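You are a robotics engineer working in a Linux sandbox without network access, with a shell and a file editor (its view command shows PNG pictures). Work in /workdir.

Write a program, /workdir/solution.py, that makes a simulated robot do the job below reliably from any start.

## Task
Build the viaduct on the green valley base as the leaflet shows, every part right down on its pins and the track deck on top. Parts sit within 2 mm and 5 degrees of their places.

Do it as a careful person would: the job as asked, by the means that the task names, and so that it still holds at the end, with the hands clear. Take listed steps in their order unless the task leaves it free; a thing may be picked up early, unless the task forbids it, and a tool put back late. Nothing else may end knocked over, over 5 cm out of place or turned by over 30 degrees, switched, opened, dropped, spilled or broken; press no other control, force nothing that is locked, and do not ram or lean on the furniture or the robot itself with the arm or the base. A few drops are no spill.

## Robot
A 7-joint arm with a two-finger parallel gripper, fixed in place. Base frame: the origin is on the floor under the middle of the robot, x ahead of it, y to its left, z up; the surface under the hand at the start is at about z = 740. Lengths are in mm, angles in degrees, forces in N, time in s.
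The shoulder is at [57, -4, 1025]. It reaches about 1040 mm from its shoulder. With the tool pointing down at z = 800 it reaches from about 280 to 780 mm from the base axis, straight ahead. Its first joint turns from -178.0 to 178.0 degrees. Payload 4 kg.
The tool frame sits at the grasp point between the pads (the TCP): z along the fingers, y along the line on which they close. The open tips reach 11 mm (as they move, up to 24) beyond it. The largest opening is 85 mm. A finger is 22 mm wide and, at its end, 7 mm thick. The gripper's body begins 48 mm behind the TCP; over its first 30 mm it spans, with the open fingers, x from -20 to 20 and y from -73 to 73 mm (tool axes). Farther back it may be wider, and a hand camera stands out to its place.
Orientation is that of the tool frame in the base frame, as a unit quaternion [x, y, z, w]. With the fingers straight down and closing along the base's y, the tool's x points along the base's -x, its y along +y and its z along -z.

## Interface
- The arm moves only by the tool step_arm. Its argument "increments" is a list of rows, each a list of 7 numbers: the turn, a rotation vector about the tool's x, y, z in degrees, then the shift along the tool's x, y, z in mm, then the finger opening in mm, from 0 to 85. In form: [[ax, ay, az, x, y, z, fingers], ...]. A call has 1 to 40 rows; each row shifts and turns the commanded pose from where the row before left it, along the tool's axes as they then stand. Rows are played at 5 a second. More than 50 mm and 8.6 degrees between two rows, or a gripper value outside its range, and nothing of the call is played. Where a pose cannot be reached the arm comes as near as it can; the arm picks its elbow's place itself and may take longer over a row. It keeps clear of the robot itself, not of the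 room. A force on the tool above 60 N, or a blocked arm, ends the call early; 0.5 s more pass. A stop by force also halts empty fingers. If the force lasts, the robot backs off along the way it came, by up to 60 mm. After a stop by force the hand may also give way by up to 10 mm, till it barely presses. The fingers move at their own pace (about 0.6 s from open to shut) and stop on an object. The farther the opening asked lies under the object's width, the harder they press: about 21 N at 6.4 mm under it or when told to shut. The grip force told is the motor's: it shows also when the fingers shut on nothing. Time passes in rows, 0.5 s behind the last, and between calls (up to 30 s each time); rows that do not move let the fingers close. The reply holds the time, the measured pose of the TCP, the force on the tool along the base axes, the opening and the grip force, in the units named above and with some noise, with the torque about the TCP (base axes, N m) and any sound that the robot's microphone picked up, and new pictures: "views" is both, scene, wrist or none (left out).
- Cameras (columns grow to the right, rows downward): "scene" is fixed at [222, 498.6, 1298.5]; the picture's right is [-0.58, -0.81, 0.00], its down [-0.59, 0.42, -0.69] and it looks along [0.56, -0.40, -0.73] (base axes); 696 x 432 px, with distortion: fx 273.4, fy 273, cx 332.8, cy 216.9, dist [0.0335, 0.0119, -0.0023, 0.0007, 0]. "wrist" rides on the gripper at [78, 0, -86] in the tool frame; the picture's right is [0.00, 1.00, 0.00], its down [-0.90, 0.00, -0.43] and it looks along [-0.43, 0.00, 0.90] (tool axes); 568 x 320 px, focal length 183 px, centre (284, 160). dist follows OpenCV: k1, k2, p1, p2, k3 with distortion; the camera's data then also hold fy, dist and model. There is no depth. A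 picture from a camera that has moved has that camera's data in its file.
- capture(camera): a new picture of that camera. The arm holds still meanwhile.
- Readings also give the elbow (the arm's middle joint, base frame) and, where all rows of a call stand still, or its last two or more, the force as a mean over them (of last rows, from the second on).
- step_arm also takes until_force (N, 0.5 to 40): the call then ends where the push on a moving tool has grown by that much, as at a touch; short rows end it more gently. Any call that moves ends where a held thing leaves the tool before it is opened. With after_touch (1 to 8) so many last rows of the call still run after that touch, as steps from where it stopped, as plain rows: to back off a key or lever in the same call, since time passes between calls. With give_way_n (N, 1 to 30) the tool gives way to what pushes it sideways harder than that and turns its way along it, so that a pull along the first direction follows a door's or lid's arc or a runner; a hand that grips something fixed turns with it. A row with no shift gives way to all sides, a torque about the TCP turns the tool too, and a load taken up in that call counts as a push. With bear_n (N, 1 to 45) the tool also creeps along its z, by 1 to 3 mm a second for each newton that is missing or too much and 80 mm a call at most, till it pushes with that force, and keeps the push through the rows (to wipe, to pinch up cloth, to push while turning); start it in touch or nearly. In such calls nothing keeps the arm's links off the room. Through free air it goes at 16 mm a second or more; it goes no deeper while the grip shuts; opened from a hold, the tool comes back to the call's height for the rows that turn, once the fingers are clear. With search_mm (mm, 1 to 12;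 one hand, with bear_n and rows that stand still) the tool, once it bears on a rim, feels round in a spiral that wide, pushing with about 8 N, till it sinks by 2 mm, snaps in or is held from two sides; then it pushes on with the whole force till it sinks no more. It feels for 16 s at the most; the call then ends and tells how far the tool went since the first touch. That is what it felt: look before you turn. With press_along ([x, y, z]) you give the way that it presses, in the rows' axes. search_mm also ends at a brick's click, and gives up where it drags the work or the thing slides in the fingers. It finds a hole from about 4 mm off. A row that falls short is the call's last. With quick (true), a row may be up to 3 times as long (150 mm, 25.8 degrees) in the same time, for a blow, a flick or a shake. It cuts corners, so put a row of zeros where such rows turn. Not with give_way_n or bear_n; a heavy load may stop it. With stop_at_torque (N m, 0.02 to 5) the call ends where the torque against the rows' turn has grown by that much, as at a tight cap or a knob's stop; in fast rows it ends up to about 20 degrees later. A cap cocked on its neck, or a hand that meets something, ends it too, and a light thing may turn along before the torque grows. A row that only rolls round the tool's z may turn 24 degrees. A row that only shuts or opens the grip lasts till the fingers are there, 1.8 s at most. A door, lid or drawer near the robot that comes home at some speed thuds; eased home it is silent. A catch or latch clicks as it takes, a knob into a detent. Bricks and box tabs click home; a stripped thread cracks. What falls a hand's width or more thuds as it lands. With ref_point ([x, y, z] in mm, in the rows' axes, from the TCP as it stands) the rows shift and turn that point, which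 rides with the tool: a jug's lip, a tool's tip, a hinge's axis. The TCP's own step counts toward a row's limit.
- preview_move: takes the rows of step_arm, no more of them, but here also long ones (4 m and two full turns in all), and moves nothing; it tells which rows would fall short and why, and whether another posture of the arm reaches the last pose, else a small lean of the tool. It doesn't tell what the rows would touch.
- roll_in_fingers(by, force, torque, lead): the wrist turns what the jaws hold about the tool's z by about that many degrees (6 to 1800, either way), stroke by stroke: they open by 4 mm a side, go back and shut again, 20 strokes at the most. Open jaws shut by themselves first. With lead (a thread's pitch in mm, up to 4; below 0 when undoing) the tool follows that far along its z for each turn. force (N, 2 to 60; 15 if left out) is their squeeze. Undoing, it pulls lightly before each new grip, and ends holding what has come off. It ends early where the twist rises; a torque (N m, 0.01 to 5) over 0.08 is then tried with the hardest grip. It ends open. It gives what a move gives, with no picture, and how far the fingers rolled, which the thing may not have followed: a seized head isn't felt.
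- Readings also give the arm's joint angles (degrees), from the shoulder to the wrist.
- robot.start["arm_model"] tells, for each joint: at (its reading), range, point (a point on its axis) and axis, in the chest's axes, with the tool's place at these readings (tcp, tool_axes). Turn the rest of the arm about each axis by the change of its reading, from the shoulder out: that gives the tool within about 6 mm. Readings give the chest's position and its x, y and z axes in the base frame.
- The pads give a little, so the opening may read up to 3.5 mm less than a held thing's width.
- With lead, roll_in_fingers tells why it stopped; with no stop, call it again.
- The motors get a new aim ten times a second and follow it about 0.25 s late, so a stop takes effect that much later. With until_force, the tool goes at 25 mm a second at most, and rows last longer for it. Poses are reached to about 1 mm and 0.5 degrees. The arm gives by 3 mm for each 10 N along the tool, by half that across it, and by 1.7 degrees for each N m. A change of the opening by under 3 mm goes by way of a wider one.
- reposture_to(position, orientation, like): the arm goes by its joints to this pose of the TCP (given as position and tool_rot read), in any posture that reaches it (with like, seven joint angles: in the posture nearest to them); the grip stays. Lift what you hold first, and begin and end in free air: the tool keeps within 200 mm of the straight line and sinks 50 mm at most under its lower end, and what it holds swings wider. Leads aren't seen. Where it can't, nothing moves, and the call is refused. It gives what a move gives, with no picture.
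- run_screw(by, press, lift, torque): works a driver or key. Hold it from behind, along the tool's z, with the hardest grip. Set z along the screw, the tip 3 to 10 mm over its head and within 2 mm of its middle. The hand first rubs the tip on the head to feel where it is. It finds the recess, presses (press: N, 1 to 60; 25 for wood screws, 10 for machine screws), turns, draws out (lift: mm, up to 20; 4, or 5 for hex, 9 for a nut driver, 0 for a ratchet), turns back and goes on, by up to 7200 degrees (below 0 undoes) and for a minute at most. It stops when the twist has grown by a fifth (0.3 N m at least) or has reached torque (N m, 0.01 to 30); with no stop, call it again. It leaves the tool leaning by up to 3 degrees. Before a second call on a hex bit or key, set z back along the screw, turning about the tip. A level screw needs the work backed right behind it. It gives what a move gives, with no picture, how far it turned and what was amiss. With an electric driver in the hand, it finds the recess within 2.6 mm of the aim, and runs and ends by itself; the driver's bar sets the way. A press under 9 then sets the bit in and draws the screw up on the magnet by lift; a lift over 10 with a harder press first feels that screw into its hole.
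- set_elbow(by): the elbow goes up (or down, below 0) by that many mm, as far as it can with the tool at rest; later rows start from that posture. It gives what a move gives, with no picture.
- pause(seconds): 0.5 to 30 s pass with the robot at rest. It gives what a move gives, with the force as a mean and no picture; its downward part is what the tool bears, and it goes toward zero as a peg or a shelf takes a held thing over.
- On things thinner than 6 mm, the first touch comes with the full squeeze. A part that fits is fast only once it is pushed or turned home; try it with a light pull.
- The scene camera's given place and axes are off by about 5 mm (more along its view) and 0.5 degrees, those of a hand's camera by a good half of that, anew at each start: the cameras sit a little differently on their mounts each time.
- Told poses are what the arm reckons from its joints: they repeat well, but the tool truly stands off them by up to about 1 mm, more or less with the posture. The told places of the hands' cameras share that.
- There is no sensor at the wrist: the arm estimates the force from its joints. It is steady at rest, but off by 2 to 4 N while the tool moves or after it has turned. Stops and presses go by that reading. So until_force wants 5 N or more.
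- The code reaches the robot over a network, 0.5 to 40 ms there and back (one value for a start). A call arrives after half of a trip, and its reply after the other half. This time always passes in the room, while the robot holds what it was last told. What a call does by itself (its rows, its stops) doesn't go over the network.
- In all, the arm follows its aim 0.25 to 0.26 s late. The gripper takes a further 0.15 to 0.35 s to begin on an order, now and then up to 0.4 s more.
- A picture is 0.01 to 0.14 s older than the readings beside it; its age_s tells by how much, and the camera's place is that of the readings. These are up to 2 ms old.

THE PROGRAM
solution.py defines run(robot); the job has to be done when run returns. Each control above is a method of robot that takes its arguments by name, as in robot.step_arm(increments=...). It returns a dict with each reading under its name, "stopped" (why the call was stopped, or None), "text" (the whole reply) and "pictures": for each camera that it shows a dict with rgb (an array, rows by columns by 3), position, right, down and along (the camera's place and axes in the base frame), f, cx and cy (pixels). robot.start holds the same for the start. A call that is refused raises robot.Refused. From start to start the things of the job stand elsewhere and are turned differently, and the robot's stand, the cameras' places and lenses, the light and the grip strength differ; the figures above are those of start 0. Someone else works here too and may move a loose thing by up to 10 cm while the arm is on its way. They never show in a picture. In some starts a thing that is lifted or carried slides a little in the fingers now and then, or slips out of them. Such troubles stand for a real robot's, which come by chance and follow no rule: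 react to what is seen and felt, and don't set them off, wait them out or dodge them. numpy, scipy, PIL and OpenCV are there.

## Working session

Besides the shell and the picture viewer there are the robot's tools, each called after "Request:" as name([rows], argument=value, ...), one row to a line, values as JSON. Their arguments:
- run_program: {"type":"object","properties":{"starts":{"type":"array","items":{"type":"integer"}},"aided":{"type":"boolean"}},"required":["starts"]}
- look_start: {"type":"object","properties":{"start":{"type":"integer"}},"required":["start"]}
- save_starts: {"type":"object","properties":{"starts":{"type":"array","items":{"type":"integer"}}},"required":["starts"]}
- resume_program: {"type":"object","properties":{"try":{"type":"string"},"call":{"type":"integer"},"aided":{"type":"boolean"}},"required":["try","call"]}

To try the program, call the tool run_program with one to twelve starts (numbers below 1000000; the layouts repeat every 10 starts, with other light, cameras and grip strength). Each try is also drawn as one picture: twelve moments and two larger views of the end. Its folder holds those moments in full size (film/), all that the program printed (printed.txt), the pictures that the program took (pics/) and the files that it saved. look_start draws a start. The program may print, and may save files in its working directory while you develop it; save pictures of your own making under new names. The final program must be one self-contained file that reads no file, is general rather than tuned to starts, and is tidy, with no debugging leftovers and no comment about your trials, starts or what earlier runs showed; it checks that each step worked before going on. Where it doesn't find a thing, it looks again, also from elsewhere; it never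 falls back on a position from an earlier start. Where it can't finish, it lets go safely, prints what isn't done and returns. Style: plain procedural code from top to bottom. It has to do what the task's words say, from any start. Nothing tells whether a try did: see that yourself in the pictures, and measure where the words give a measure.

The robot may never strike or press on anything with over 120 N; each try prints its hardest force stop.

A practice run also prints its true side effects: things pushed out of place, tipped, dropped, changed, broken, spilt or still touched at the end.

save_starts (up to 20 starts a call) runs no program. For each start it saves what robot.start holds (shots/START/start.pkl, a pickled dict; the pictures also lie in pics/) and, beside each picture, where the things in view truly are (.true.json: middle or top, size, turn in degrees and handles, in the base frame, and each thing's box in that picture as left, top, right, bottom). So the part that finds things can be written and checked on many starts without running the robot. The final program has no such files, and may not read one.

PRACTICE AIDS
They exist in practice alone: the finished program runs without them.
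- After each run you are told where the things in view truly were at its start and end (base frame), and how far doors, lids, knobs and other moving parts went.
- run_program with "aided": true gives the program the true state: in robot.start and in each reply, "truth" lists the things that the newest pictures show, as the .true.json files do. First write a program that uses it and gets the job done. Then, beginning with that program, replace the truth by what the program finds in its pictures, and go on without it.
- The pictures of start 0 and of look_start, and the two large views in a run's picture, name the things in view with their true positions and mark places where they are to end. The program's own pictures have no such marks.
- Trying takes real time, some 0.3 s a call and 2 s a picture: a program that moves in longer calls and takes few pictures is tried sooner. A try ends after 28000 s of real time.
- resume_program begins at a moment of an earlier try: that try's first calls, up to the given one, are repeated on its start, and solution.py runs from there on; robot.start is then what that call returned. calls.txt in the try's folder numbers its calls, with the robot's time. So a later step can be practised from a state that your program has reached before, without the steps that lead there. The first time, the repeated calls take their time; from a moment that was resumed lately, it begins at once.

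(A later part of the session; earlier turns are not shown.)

```bash
cd /workdir && cat src/s6_survey.py src/s7_find.py
```

```text
# ---------------------------------------------------------------- the base and the room

LEAFLET_LEAN = 22.0
# Where to look, in the base's axes, with the turn and the tilt of the hand.
SURVEY_STOPS = ((130, -360, -50, 5), (220, -150, -40, 20), (230, 60, -20, 20), (90, -70, 0, 20),
                (0, 70, 0, 22), (-130, -70, 0, 20), (-240, 70, 10, 22), (-370, -60, 20, 20),
                (-350, -300, 70, 10), (-100, -400, 20, -5))


def base_likeness(views, z, guesses):
    """For each guess (x, y, yaw), how well grass and river lie where the base would have them."""
    top = lattice(around(200, 25), (-32, 0, 32), [0])
    rim = np.concatenate([lattice(around(200, 50), (-64, 64), [0]),
                          lattice((-232, 232), (-32, 0, 32), [0])])
    spots = np.concatenate([top, rim])
    turn = np.exp(1j * np.radians(guesses[:, 2:]))
    flat = turn * (spots[:, 0] + 1j * spots[:, 1]) + guesses[:, :1] + 1j * guesses[:, 1:2]
    heights = np.broadcast_to(z + np.interp(spots[:, 0], VALLEY_X, VALLEY_Z), flat.shape)
    points = np.stack([flat.real, flat.imag, heights], -1)
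    on_top = np.arange(len(spots)) < len(top)
    river = on_top & (np.abs(spots[:, 0]) < RIVER_HALF_WIDTH)
    total = np.zeros(len(guesses))
    for view in views:
        pixels = project(view, points)
        green, blue = (look_up(view["colours"][name] * view["clear"], pixels)
                       for name in ("green", "blue"))
        total += np.where(on_top, np.where(river, 2 * blue - green, green), -green - blue).sum(1)
    return total / len(top)


def spot_base(job, views):
    """Roughly places the base, by its colours. Its y axis points away from the robot."""
    guesses = lattice(np.arange(450, 900, 20), around(80, 2), around(40, 8))
    bearing = np.radians(guesses[:, 1])
    guesses = np.stack([guesses[:, 0] * np.cos(bearing), guesses[:, 0] * np.sin(bearing),
                        guesses[:, 1] + guesses[:, 2] - 90], 1)
    for span in (24, 6, 0):
        scores = base_likeness(views, job["table"], guesses)
        best = guesses[scores >= scores.max() - 1e-6]
        best = best[len(best) // 2]
        guesses = best + span * lattice(*[around(1, 0.2)] * 3) * (1, 1, 0.3)
    if scores.max() < 0.45:
        return False
    job["front"] = flat_pose(best[0], best[1], job["table"], best[2])
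    job["middle"] = moved(job["front"], (0, -240, 0))[:2]
    return True


def leaning_wall(slope, offset, left, right):
    front = np.array([slope, -1, np.tan(np.radians(LEAFLET_LEAN)), offset])
    return [front / length(front[:3]), [-1, 0, 0, left], [1, 0, 0, -right]]


def leaflet_walls(xs, ys, hidden):
    """A leaning wall for each long straight line behind which the table is hidden."""
    deep = ndimage.binary_opening(ndimage.binary_closing(hidden, np.ones((3, 5))), np.ones((1, 25)))
    foot = np.where(deep.any(1), ys[deep.argmax(1)], np.inf)
    lines = lattice(around(0.25, 0.01), np.arange(-100, 300, 2)) @ [xs, np.ones_like(xs)]
    walls = []
    for _ in range(3):
        line = lines[(np.abs(lines - foot) < 5).sum(1).argmax()]
        runs = ndimage.label(foot < line + 40)[0]
        votes = np.bincount(runs[np.abs(line - foot) < 5], minlength=1)
        if votes.max() > 40:
            run = runs == votes.argmax()
            on_line = run & (np.abs(line - foot) < 5)
            walls.append(leaning_wall(*np.polyfit(xs[on_line], foot[on_line] - 2, 1),
                                      xs[run].min() - 10, xs[run].max() + 10))
            foot[run] = np.inf
    return walls


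def find_walls(job, views):
    """Takes the table's ends for walls, and what hides it behind the base for leaning leaflets."""
    xs, ys = np.arange(-640, 641, 2.0), np.arange(-440, 301, 2.0)
    grid = table_grid(job, xs, ys)
    bare, seen = np.zeros((2, *grid.shape[:2]))
    for view in views:
        weight = from_above(view, view["clear"], grid) / length(grid - view["camera"][:3, 3]) ** 4
        bare += weight * (1 - from_above(view, view["colours"]["thing"], grid))
        seen += weight
    behind = ys > VALLEY_HALF_WIDTH + 10
    walls = leaflet_walls(xs, ys[behind], (bare < 0.25 * seen)[:, behind]) if job["base"] else []
    walls = walls or [leaning_wall(0, VALLEY_HALF_WIDTH, -2000, 2000)]
    job["dbg2"] = bare / (seen + 1e-30)  # DBG
    known = (seen[:, ~behind] > 0).sum(1)
    is_table = (bare > 0.5 * seen)[:, ~behind].sum(1) > np.maximum(0.35 * known, 10)
    for side in (-1, 1):
        end = (side * xs)[is_table].max(initial=0.0)
        if ((side * xs > end) & (known > 60)).sum() > 20:
            walls.append([[-side, 0, 0, end + 1]])
    job["walls"] = [{"planes": np.array(planes) @ inverse(job["front"])} for planes in walls]


def seek_base(job):
    """Looks for the base in the first pictures and then, if need be, from above on all sides."""
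    views = [make_view(job, job["reply"], camera) for camera in job["reply"]["pictures"]]
    for bearing in (0, -25, 25, None):
        if spot_base(job, views):
            find_walls(job, views)
            return True
        if bearing is not None:
            place = moved(flat_pose(0, 0, job["table"], bearing), (550, 0, 260))
            if travel(job, tool_pose(place, bearing, 25)):
                views += [snap(job), snap(job, "scene")]
    return False


def survey(job):
    """Pictures of the work area from all round, each time from other places."""
    away = heading(job["front"][:3, 1])
    first = np.sign(job["reply"]["joint angles"][6])
    aside = moved(flat_pose(0, 0, 0, 140 * job["surveys"]), (45 * bool(job["surveys"]), 0, 0))
    job["surveys"] += 1
    views = []
    for turn in (135, 45, -45, -135):
        place = aside + (*job["middle"], job["table"] + 170)
        if travel(job, tool_pose(place, away + first * turn, 0)):
            views.append(snap(job))
    if views and not job["base"]:
        job["wood"] = np.median([view["wood"] for view in views], axis=0)
        for view in views:
            sort_colours(job, view, job["wood"])
        spot_base(job, views)
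        find_walls(job, views)
    for x, y, turn, tilt in SURVEY_STOPS:
        views += look_at(job, aside + moved(job["front"], (x, y, 0)), away + turn, tilt, 270)
    return views


# ---------------------------------------------------------------- finding the parts

CELL = 3.0
LEAST_TRUST = 0.45


def missing_kinds(job):
    kinds = [kind for kind, *_ in LEAFLET]
    for thing in job["built"] + job["loose"]:
        kinds.remove(thing["kind"])
    return kinds


def place_base(job, views):
    """Fits the base to the views, whichever way round it stands."""
    fits = []
    for yaw in (0, 180):
        base = {"kind": "base", "pose": job["front"] @ flat_pose(0, 0, 0, yaw)}
        base["pose"][2, 3] = job["table"]
        for moves in (level_moves(20, 3), level_moves(3, 0.5)):
            change, share, _ = fit_edges([base], [], views, moves)
            base["pose"] = change @ base["pose"]
        fits.append((share, yaw, base))
    share, yaw, base = max(fits)
    if share > 0.4:
        job.update(base=base, front=base["pose"] @ flat_pose(0, 0, 0, yaw))
        find_walls(job, views)
    return share > 0.4


def ground_height(job, points):
    """The height of the table or the base under each point."""
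    x, y, _ = np.moveaxis(moved(inverse(job["base"]["pose"]), points), -1, 0)
    return job["table"] + np.interp(x, VALLEY_X, VALLEY_Z, 0, 0) * (np.abs(y) < VALLEY_HALF_WIDTH)


def unexplained(job, view):
    """The pixels that show neither the hand nor a known part."""
    bodies = [body for thing in job["built"] + job["loose"]
              for body in bodies_at(bulk_of(thing["kind"]), thing["pose"])]
    return view["clear"] & ~outline_mask(view, bodies, np.eye(4), 2)


def patches(job, views, colour):
    """Groups of points just above the ground where all views show something unknown."""
    grid = table_grid(job, np.arange(-520, 520, CELL), np.arange(-540, 120, CELL))
    grid[..., 2] = ground_height(job, grid) + 7
    points = grid.reshape(-1, 3)
    base = blockers([job["base"]])
    filled, empty = np.zeros((2, len(points)))
    looks = []
    for view in views:
        pixels = project(view, points)
        weight = look_up(unexplained(job, view), pixels) * ramp(
            length(points - view["camera"][:3, 3]), 700, 350)
        likeness = look_up(view["colours"][colour], pixels)
        filled += weight * likeness
        looks.append(weight * (1 - likeness))
    likely = (filled > 1.5) & (wall_distance(job, points) > 8)
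    for view, look in zip(views, looks):
        empty[likely] += look[likely] * ~is_hidden(base, points[likely], view["camera"][:3, 3])
    solid_cells = (likely & (empty < 0.22 * filled)).reshape(grid.shape[:2])
    labels, count = ndimage.label(ndimage.binary_opening(solid_cells, np.ones((3, 3))))
    return [grid[labels == label] for label in range(1, count + 1)]


def outline_scores(views, evidence, kind, frame, shifts):
    """For each shift of a pose, how much evidence the part's outline covers."""
    scores = np.zeros(len(shifts))
    middle = moved(frame, SHAPES[kind]["middle"])
    for view, image in zip(views, evidence):
        mask = outline_mask(view, bulk_of(kind), frame).astype(np.uint8)
        u, v, width, height = cv2.boundingRect(mask)
        if width:
            sums = cv2.matchTemplate(image[v:v + height + 60, u:u + width + 60],
                                     np.float32(mask[v:v + height, u:u + width]), cv2.TM_CCORR)
            scores += look_up(sums, project(view, middle + shifts) - project(view, middle) + 30)
    return scores


def lying_guesses(job, kind, patch, rests):
    """Poses of a part that rests on a patch: a fan of turns for each way up and each way round."""
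    shape, centre = SHAPES[kind], patch.mean(0)
    step = min(15, np.degrees(12 / shape["size"].max()))
    place = flat_pose(*centre[:2], ground_height(job, centre), long_axis(patch))
    return [[place @ flat_pose(0, 0, 0, yaw - long_axis(moved(rest, shape["corners"]))) @ rest
             for yaw in way + around(min(15, 4 * step), step)]
            for rest in rests
            for way in range(0, 180 if abs(rest[2, 2]) > 0.99 and kind != "abutment" else 360, 45)]


def long_axis(points):
    return heading(np.linalg.eigh(np.cov(points[:, :2].T))[1][:, 1])


def fit_patch(job, views, patch, kind, any_way_up):
    """The part of this kind that explains a patch best, with its merit and the trust in it."""
    shape, others = SHAPES[kind], known_things(job)
    evidence = [np.pad((2 * view["colours"][shape["colour"]] - 1) * view["telling"], 30)
                for view in views]
    shifts = lattice(around(20, 2), around(20, 2), [0])
    fans = lying_guesses(job, kind, patch, shape["rests"] if any_way_up else shape["rests"][:1])
    scores = np.array([[outline_scores(views, evidence, kind, frame, shifts) for frame in fan]
                       for fan in fans])
    fits = []
    for fan, table in zip(fans, scores):
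        if table.max() >= scores.max() - 0.4 * abs(scores.max()):
            turn, shift = np.unravel_index(table.argmax(), table.shape)
            thing = {"kind": kind, "pose": pose(shifts[shift]) @ fan[turn]}
            for reach in (9, 3):
                moves = level_moves(reach, turn_for(thing, 2 * reach))
                change, share, amount = fit_edges([thing], others, views, moves)
                thing["pose"] = change @ thing["pose"]
            covered = outline_scores(views, evidence, kind, thing["pose"], np.zeros((1, 3)))
            thing["merit"] = covered[0] + 30 * amount * (share - 0.4)
            thing["trust"] = share * colour_share(thing, others, views)
            fits.append(thing)
    return max(fits, key=lambda thing: thing["merit"])


def name_patch(job, views, patch, any_way_up):
    """The missing parts that a patch may show, the likeliest first."""
    centre, planes = patch.mean(0), blockers([job["base"]])
    views = sorted((view for view in views if in_sight(view, planes, patch[::7]).mean() > 0.5),
                   key=lambda view: length(view["camera"][:3, 3] - centre))[:6]
    span = 2 * length(patch - centre).max()
    fits = []
    for kind in sorted(set(missing_kinds(job))) if views else ():
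        shape = SHAPES[kind]
        likeness = np.mean([look_up(view["colours"][shape["colour"]], project(view, patch))
                            for view in views])
        if likeness > 0.3 and 0.3 < span / length(shape["size"]) < 2.6:
            fits.append(fit_patch(job, views, patch, kind, any_way_up))
    return sorted(fits, key=lambda thing: -thing["merit"])


def overlaps_known(job, thing):
    skin = moved(thing["pose"], SHAPES[thing["kind"]]["skin"])
    return any(depth_outside(body, skin).min() < -2.5 or length(middle_of(other) - middle_of(thing)) < 10
               for other in job["built"] + job["loose"]
               for body in bodies_at(bulk_of(other["kind"]), other["pose"]))


def find_parts(job, views, any_way_up):
    """Adds the missing parts that the views show to the loose ones."""
    while missing_kinds(job):
        for view in views:
            pixels = np.stack(np.indices(view["clear"].shape)[::-1], -1)
            ground = on_level(view, pixels.reshape(-1, 2), job["table"])
            before_wall = (wall_distance(job, ground) < 4).reshape(view["clear"].shape)
            view["telling"] = np.float32(unexplained(job, view) * np.where(before_wall, 0.2, 1))
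        named = [name_patch(job, views, patch, any_way_up) for patch in patches(job, views, "part")]
        count = len(job["loose"])
        for thing in sorted((fits[0] for fits in named if fits), key=lambda thing: -thing["trust"]):
            if (thing["trust"] > LEAST_TRUST and thing["kind"] in missing_kinds(job)
                    and not overlaps_known(job, thing)):
                job["loose"].append(thing)
        job.setdefault("dbg", []).append(named)  # DBG
        if len(job["loose"]) == count:
            break


def map_clutter(job, views):
    """Covers whatever else lies on the table with low blocks that the hand keeps out of."""
    tile = 12.0
    job["clutter"] = []
    known = obstacles(job)
    cells = np.concatenate([np.zeros((0, 3)), *patches(job, views, "not table")])
    tiles = np.unique(np.floor(moved(inverse(job["front"]), cells)[:, :2] / tile), axis=0) * tile
    strips = []
    for x, y in tiles:
        centre = moved(job["front"], [(x + tile / 2, y + tile / 2, 7)])
        if clearance(known, centre) > 20 and wall_distance(job, centre)[0] > 30:
            if strips and strips[-1][0] == x and strips[-1][2] >= y - tile:
                strips[-1][2] = y + tile
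            else:
                strips.append([x, y, y + tile])
    job["clutter"] = bodies_at([block((x, x + tile), ys, (0, 30)) for x, *ys in strips], job["front"])
```

```bash
cd /workdir && cat src/s8_plan.py
```

```text
# ---------------------------------------------------------------- planning grips

WIDEST_GRIP = 76.0
LEAST_ROOM = 1.0


def grip_on(points, across, tilt, offset, depth):
    """The pads round a cloud of points: the tool's pose, the width and the smaller contact area.

    They close along 'across', stand 'offset' from the middle and reach 'depth' below the top.
    There is no grip where they would meet a wedge and squeeze it out.
    """
    ahead = unit(np.cross(UP, across))
    tool = np.eye(4)
    tool[:3, :3] = np.stack([ahead, across, np.cross(ahead, across)], 1)
    tool = tool @ pose(turn=(0, tilt, 0))
    along = points @ ahead - offset - ((points @ ahead).min() + (points @ ahead).max()) / 2
    near = points[np.abs(along) < 11]
    lowest = max(near[:, 2].max() - depth, near[:, 2].min() + 2)
    centre = near.mean(0) - along[np.abs(along) < 11].mean() * ahead
    centre[2] = (lowest + near[:, 2].max()) / 2
    corner = 11 * abs(tool[2, 0]) + (np.ptp(near @ across) / 2 + 10) * abs(across[2])
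    tool[:3, 3] = centre + tool[:3, 2] * (lowest + corner - centre[2]) / tool[2, 2]
    x, y, z = moved(inverse(tool), points).T
    y, *further_out = (y[(np.abs(x - aside) < 11) & (z < -out)]
                       for aside, out in ((0, 0), (0, 4), (-4, 0), (4, 0)))
    if (min(map(len, further_out)) < 4 or np.ptp(y) > WIDEST_GRIP
            or min(map(np.ptp, further_out)) < np.ptp(y) - 2.5):
        return None, 0.0, 0.0
    area = 2.0 * min((y < y.min() + 0.3).sum(), (y > y.max() - 0.3).sum())
    return tool @ pose((0, (y.min() + y.max()) / 2, -tip_reach(np.ptp(y)))), np.ptp(y), area


def list_grips(points, directions, tilts, least_offset=0.0, extra_cost=0.0):
    """Grips on a cloud of points: each with its cost, the tool's pose, width and contact area."""
    grips = []
    height = np.ptp(points[:, 2])
    for across in directions:
        spare = min(np.ptp(points @ unit(np.cross(UP, across))) / 2 - 9, 45)
        offsets = around(spare, 12) if spare > 5 else around(least_offset, 3)
        depths = (24, 17, 10) if height > 20 else (max(height - 2, 1), 0.6 * height)
        for tilt, offset, depth in itertools.product(tilts, offsets, depths):
            tool, width, area = grip_on(points, across, tilt, offset, depth)
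            cost = (extra_cost + ((tilt - 5) / 35) ** 2 + (offset / 16) ** 2 + 4 * abs(across[2])
                    + 2 * (1 - depth / depths[0]) + 120 / (area + 30))
            if width:
                grips.append({"cost": cost, "tool": tool, "width": width, "area": area})
    return grips


def square_grips(thing, axes, tilts, least_offset=0.0):
    """Grips with the pads flat on the part's faces."""
    points = moved(thing["pose"], skin_points(bulk_of(thing["kind"]), 2))
    directions = [side * thing["pose"][:3, axis] for axis in axes for side in (-1, 1)
                  if abs(thing["pose"][2, axis]) < 0.75]
    return list_grips(points, directions, tilts, least_offset)


def rough_grips(thing):
    """Grips that only serve to get a part out of a tight spot: askew, or on a side wall."""
    bodies = bodies_at(bulk_of(thing["kind"]), thing["pose"])
    is_channel = thing["kind"] in ("girder", "deck")
    yaws = heading(thing["pose"][:3, 0]) + np.arange(90, 450, 180 if is_channel else 15)
    directions = [(flat_pose(0, 0, 0, yaw) @ pose(turn=(0, roll, 0)))[:3, 0]
                  for yaw in yaws for roll in (around(30, 10) if is_channel else around(14, 7))]
    return [grip for group in ([bodies[1:2], bodies[2:3]] if is_channel else [bodies])
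            for grip in list_grips(skin_points(group, 2), directions, around(45, 15), 0, 3.0)]


def stand_at(job, things, tool, width, gaps, most_lean):
    """How the hand can stand at a grip: the cost, the pose brought into reach and the opening."""
    pivot = moved(tool, (0, 0, 16))
    lifted, lean = leaned_into_reach(raised(tool, 6), pivot + 6 * UP)
    tool = raised(lifted, -6)
    found = lean <= most_lean and best_posture(job, hover(tool, 70)) and best_posture(job, tool)
    over_table = moved(tool, hand_points(job, width)[0])[:, 2].min() > job["table"] + 0.8
    options = []
    for gap in gaps if found and over_table else ():
        room = hand_room(job, things, tool, width + 2 * gap)
        if room >= LEAST_ROOM:
            cost = found[1] + 0.6 * lean + (max(8 - room, 0) / 4) ** 2 + (gaps[0] - gap) / 4
            options.append((cost, tool, min(width + 2 * gap, 85)))
        if not -4 < room < 8:
            break
    return min(options, key=lambda option: option[0], default=None)


def fouls(job, thing, grip):
    """Whether a pad would bear on one of the part's pins, or the rest of the hand on the part."""
    shape, in_hand = SHAPES[thing["kind"]], inverse(grip["tool"]) @ thing["pose"]
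    pins = [corner for body in shape["bodies"] if body["is_pin"] for corner in body["corners"]]
    x, y, z = moved(in_hand, np.reshape(pins, (-1, 3))).T
    on_pad = (np.abs(x) < 13) & (np.abs(y) > grip["width"] / 2) & (z < tip_reach(grip["width"]) + 2)
    rest = moved(inverse(in_hand), hand_points(job, grip["width"])[1])
    return on_pad.any() or any(depth_outside(body, rest).min() < 4 for body in shape["bodies"])


def hidden_share(job, planes, thing, tool):
    """How much of a part other things hide from the camera when the tool is at a pose."""
    corners = np.concatenate([body["corners"] for body in bulk_of(thing["kind"])])
    return is_hidden(planes, moved(thing["pose"], corners), (tool @ job["mount"])[:3, 3]).mean()


def best_plan(job, thing, grips, goals, limit=np.inf):
    """The cheapest way, below a limit, to take a thing to one of the goals, or None."""
    things, planes = obstacles(job, thing), blockers(all_but(known_things(job), thing))
    best = None
    for grip in sorted(grips, key=lambda grip: grip["cost"]):
        if grip["cost"] >= limit - 0.3:
            break
        pick = stand_at(job, things, grip["tool"], grip["width"], (6, 3.5, 2), 3)
        if not pick or fouls(job, thing, grip):
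            continue
        picking = grip["cost"] + pick[0] + 4 * hidden_share(job, planes, thing, pick[1])
        for extra, goal in goals:
            tool = goal @ inverse(thing["pose"]) @ grip["tool"]
            cost = picking + extra + (angle_between(tool[:3, 2], -UP) / 45) ** 2
            place = (cost < limit and tool[2, 2] < -0.5
                     and stand_at(job, things, tool, grip["width"], (5, 3), 6))
            if place and cost + place[0] < limit:
                limit = cost + place[0]
                best = {"cost": limit, "thing": thing, "width": grip["width"], "goal": goal,
                        "in hand": inverse(grip["tool"]) @ thing["pose"],
                        "pick": pick[1], "opening": pick[2], "place": place[1], "release": place[2]}
    return best


def steps_left(job):
    done = [thing["step"] for thing in job["built"]]
    return [step for step in LEAFLET if step not in done]


def seat_of(job, step):
    _, x, z, yaw = step
    return job["base"]["pose"] @ flat_pose(x, 0, z, yaw)


def plan_fitting(job, step, candidates):
    """The best way to take one of these parts straight to its seat, or None."""
    kind = step[0]
    goals = [(0, seat_of(job, step) @ flat_pose(0, 0, 0, yaw))
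             for yaw in ((0,) if kind == "abutment" else (0, 180))]
    best = None
    for thing in candidates:
        if thing["kind"] == kind and turns_to_upright(kind, thing["pose"]) == 0:
            grips = [grip for grip in square_grips(thing, SHAPES[kind]["grip_axes"], around(40, 10))
                     if grip["area"] > 50]
            best = best_plan(job, thing, grips, goals, best["cost"] if best else np.inf) or best
    return best


def turns_to_upright(kind, frame):
    """How many quarter turns in the fingers it takes to stand a part up."""
    if frame[2, 2] > 0.995:
        return 0
    level_axis = np.abs(frame[2, :2]).argmin()
    can_turn = frame[2, 2] > -0.3 and SHAPES[kind]["size"][level_axis] < WIDEST_GRIP
    return 1 if can_turn or frame[2, 2] > 0.7 else 2


def free_spots(job, thing):
    """A few places in the middle of the work area that have the most room round them."""
    things = obstacles(job, thing)
    places = table_grid(job, around(220, 20), np.arange(-380, -130, 20)).reshape(-1, 3)
    room = (things["planes"] @ np.c_[places + 5 * UP, np.ones(len(places))].T).max(1).min(0)
    worth = (np.minimum(np.minimum(room, wall_distance(job, places) - 70), 110)
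             - 0.2 * np.abs(length(places[:, :2]) - 530))
    spots = []
    for _ in range(3):
        spots.append(places[worth.argmax()])
        worth[length(places - spots[-1]) < 90] = -np.inf
    return spots


def awkwardness(job, things, kind, goal):
    """The cost of a part's heading for its next move: to its seat, or one more quarter turn."""
    turns = turns_to_upright(kind, goal)
    if turns == 0:
        due = next(step for step in steps_left(job) if step[0] == kind)
        return angle_between(goal[:3, 0], seat_of(job, due)[:3, 0]) / 120
    lean = -goal[:3, 2] if turns == 1 else goal[:3, 0]
    tool = tool_pose(moved(goal, SHAPES[kind]["middle"]) + 30 * UP, heading(lean), 50)
    return (stand_at(job, things, tool, 40, (6,), 0) or [4.0])[0]


def parking_goals(job, thing, frames):
    """Poses at the free spots, each with a cost, for a part that lies as in one of the frames."""
    shape, things = SHAPES[thing["kind"]], obstacles(job, thing)
    goals = []
    for (rank, spot), frame in itertools.product(enumerate(free_spots(job, thing)), frames):
        low = [*moved(frame, shape["middle"])[:2], moved(frame, shape["corners"])[:, 2].min()]
        straight = heading(job["front"][:3, 0]) - heading(frame[:3, 0])
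        for turn in range(0, 360, 30):
            goal = flat_pose(*spot, straight + turn) @ pose(-np.array(low)) @ frame
            skin = moved(goal, shape["skin"])
            if min(clearance(things, skin), wall_distance(job, skin).min()) > 12:
                goals.append((0.4 * rank + awkwardness(job, things, thing["kind"], goal), goal))
    return sorted(goals, key=lambda goal: goal[0])


def plan_parking(job, thing, limit):
    """A way to take a part to a free spot, if it can be, nearer to upright; or None."""
    kind = thing["kind"]
    turns = turns_to_upright(kind, thing["pose"])
    grips = square_grips(thing, (0, 1, 2), np.arange(-45, 56, 10), 9)
    better = [rest for rest in SHAPES[kind]["rests"] if turns_to_upright(kind, rest) < turns]
    plan = best_plan(job, thing, grips, parking_goals(job, thing, better), limit + 3) if better else None
    return plan or best_plan(job, thing, grips + rough_grips(thing),
                             parking_goals(job, thing, [thing["pose"]]), limit)


def open_ground(job, point):
    """Where a part at this point is best shoved to: past the base's end, or to the middle."""
    x, y, _ = moved(inverse(job["front"]), point)
    beside_base = abs(x) > max(VALLEY_X) and y > -1.5 * VALLEY_HALF_WIDTH
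    return moved(job["front"], (np.sign(x) * 280, y - 130, 0) if beside_base else (x / 2, -240, 0))


def fingers_behind(job, skin, way, turned):
    """The shut hand, turned as given, with its tips low behind a part; and how high they touch it."""
    points = moved(turned, hand_points(job, 0)[0])
    lift = skin[:, 2].min() + 3 - points[:, 2].min()
    low = points[points[:, 2] + lift < skin[:, 2].max()]
    front = low[low @ way > (low @ way).max() - 2].mean(0)
    behind = skin.mean(0) + way * (((skin - skin.mean(0)) @ way).min() - 5)
    return pose((*(behind - front)[:2], lift)) @ turned, front[2] + lift - skin[:, 2].min()


def plan_shoving(job, thing):
    """A way to shove a part that can't be gripped toward open ground, or None."""
    things = obstacles(job, thing)
    skin = moved(thing["pose"], skin_points(bulk_of(thing["kind"]), 4))
    needed = min(clearance(things, skin + 3 * UP), 4) - 1
    inward = heading(open_ground(job, middle_of(thing)) - middle_of(thing))

    def shove_at(turn, side, tilt, roll):
        way = flat_pose(0, 0, 0, inward + turn)[:3, 0]
        turned = tool_pose((0, 0, 0), inward + side, tilt) @ pose(turn=(roll, 0, 0))
        return way, *fingers_behind(job, skin, way, turned)

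    def trouble(way, tool, far):
        tool = pose(far * way) @ tool
        found = best_posture(job, raised(tool, 6)) and best_posture(job, hover(tool, 70))
        return ((found[1] if found else 30 + leaned_into_reach(tool, tip_of(tool))[1])
                + (max(8 - hand_room(job, things, tool, 0), 0) / 4) ** 2
                + 3 * max(needed - clearance(things, skin + 3 * UP + far * way), 0))

    def cost(angles):
        way, tool, height = shove_at(*angles)
        return (np.sum((angles / (25, np.inf, 40, 30)) ** 2) + height / 8
                + max(trouble(way, tool, far) for far in (0, 30)))

    best = differential_evolution(cost, [(-60, 60), (0, 360), (-55, 55), (-42, 42)],
                                  strategy="rand1bin", maxiter=45, popsize=20, recombination=0.9,
                                  seed=job["misses"], polish=False)
    way, tool, _ = shove_at(*best.x)
    far = 30
    while far < 70 and trouble(way, tool, far + 10) < max(trouble(way, tool, 30), 3):
        far += 10
    plan = {"cost": best.fun, "thing": thing, "pick": tool, "opening": 0, "shove": far * way}
    return plan if best.fun < 14 else None


def plans_to_put_down(job):
    """A few ways to set the held part down as it lay before: at free spots, then at its old one."""
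    thing, plans = job["held"], []
    things = obstacles(job, thing)
    for extra, goal in parking_goals(job, thing, [thing["pose"]]) + [(3, thing["pose"])]:
        place = stand_at(job, things, goal @ inverse(job["in hand"]), job["opening"], (5, 3, 2), 6)
        if place:
            plans.append({"cost": extra + place[0], "place": place[1], "release": place[2]})
    return sorted(plans, key=lambda plan: plan["cost"])[::5]


def plan_step(job, step):
    """The next move toward a step and its plan: to fit a part, or else to get at one."""
    seated = {"kind": step[0], "pose": seat_of(job, step)}
    in_the_way = [thing for thing in job["loose"] if gap_between(seated, thing) < 16]
    candidates = in_the_way or [thing for thing in job["loose"] if thing["kind"] == step[0]]
    plan = len(in_the_way) < 2 and plan_fitting(job, step, candidates)
    if plan:
        return "fit", plan
    neighbours = [other for thing in candidates
                  for other in sorted(job["loose"], key=lambda other: gap_between(thing, other))
                  if other["kind"] != thing["kind"] and gap_between(thing, other) < 80]
    for thing in candidates + neighbours:
        plan = (plan_parking(job, thing, 9 - job["misses"]) or plan_shoving(job, thing)
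                or plan_parking(job, thing, np.inf))
        if plan:
            return "shove" if "shove" in plan else "park", plan
    return None, None


def gap_between(thing, other):
    skin = moved(inverse(other["pose"]) @ thing["pose"], SHAPES[thing["kind"]]["skin"])
    return min(depth_outside(body, skin).min() for body in bulk_of(other["kind"]))
```

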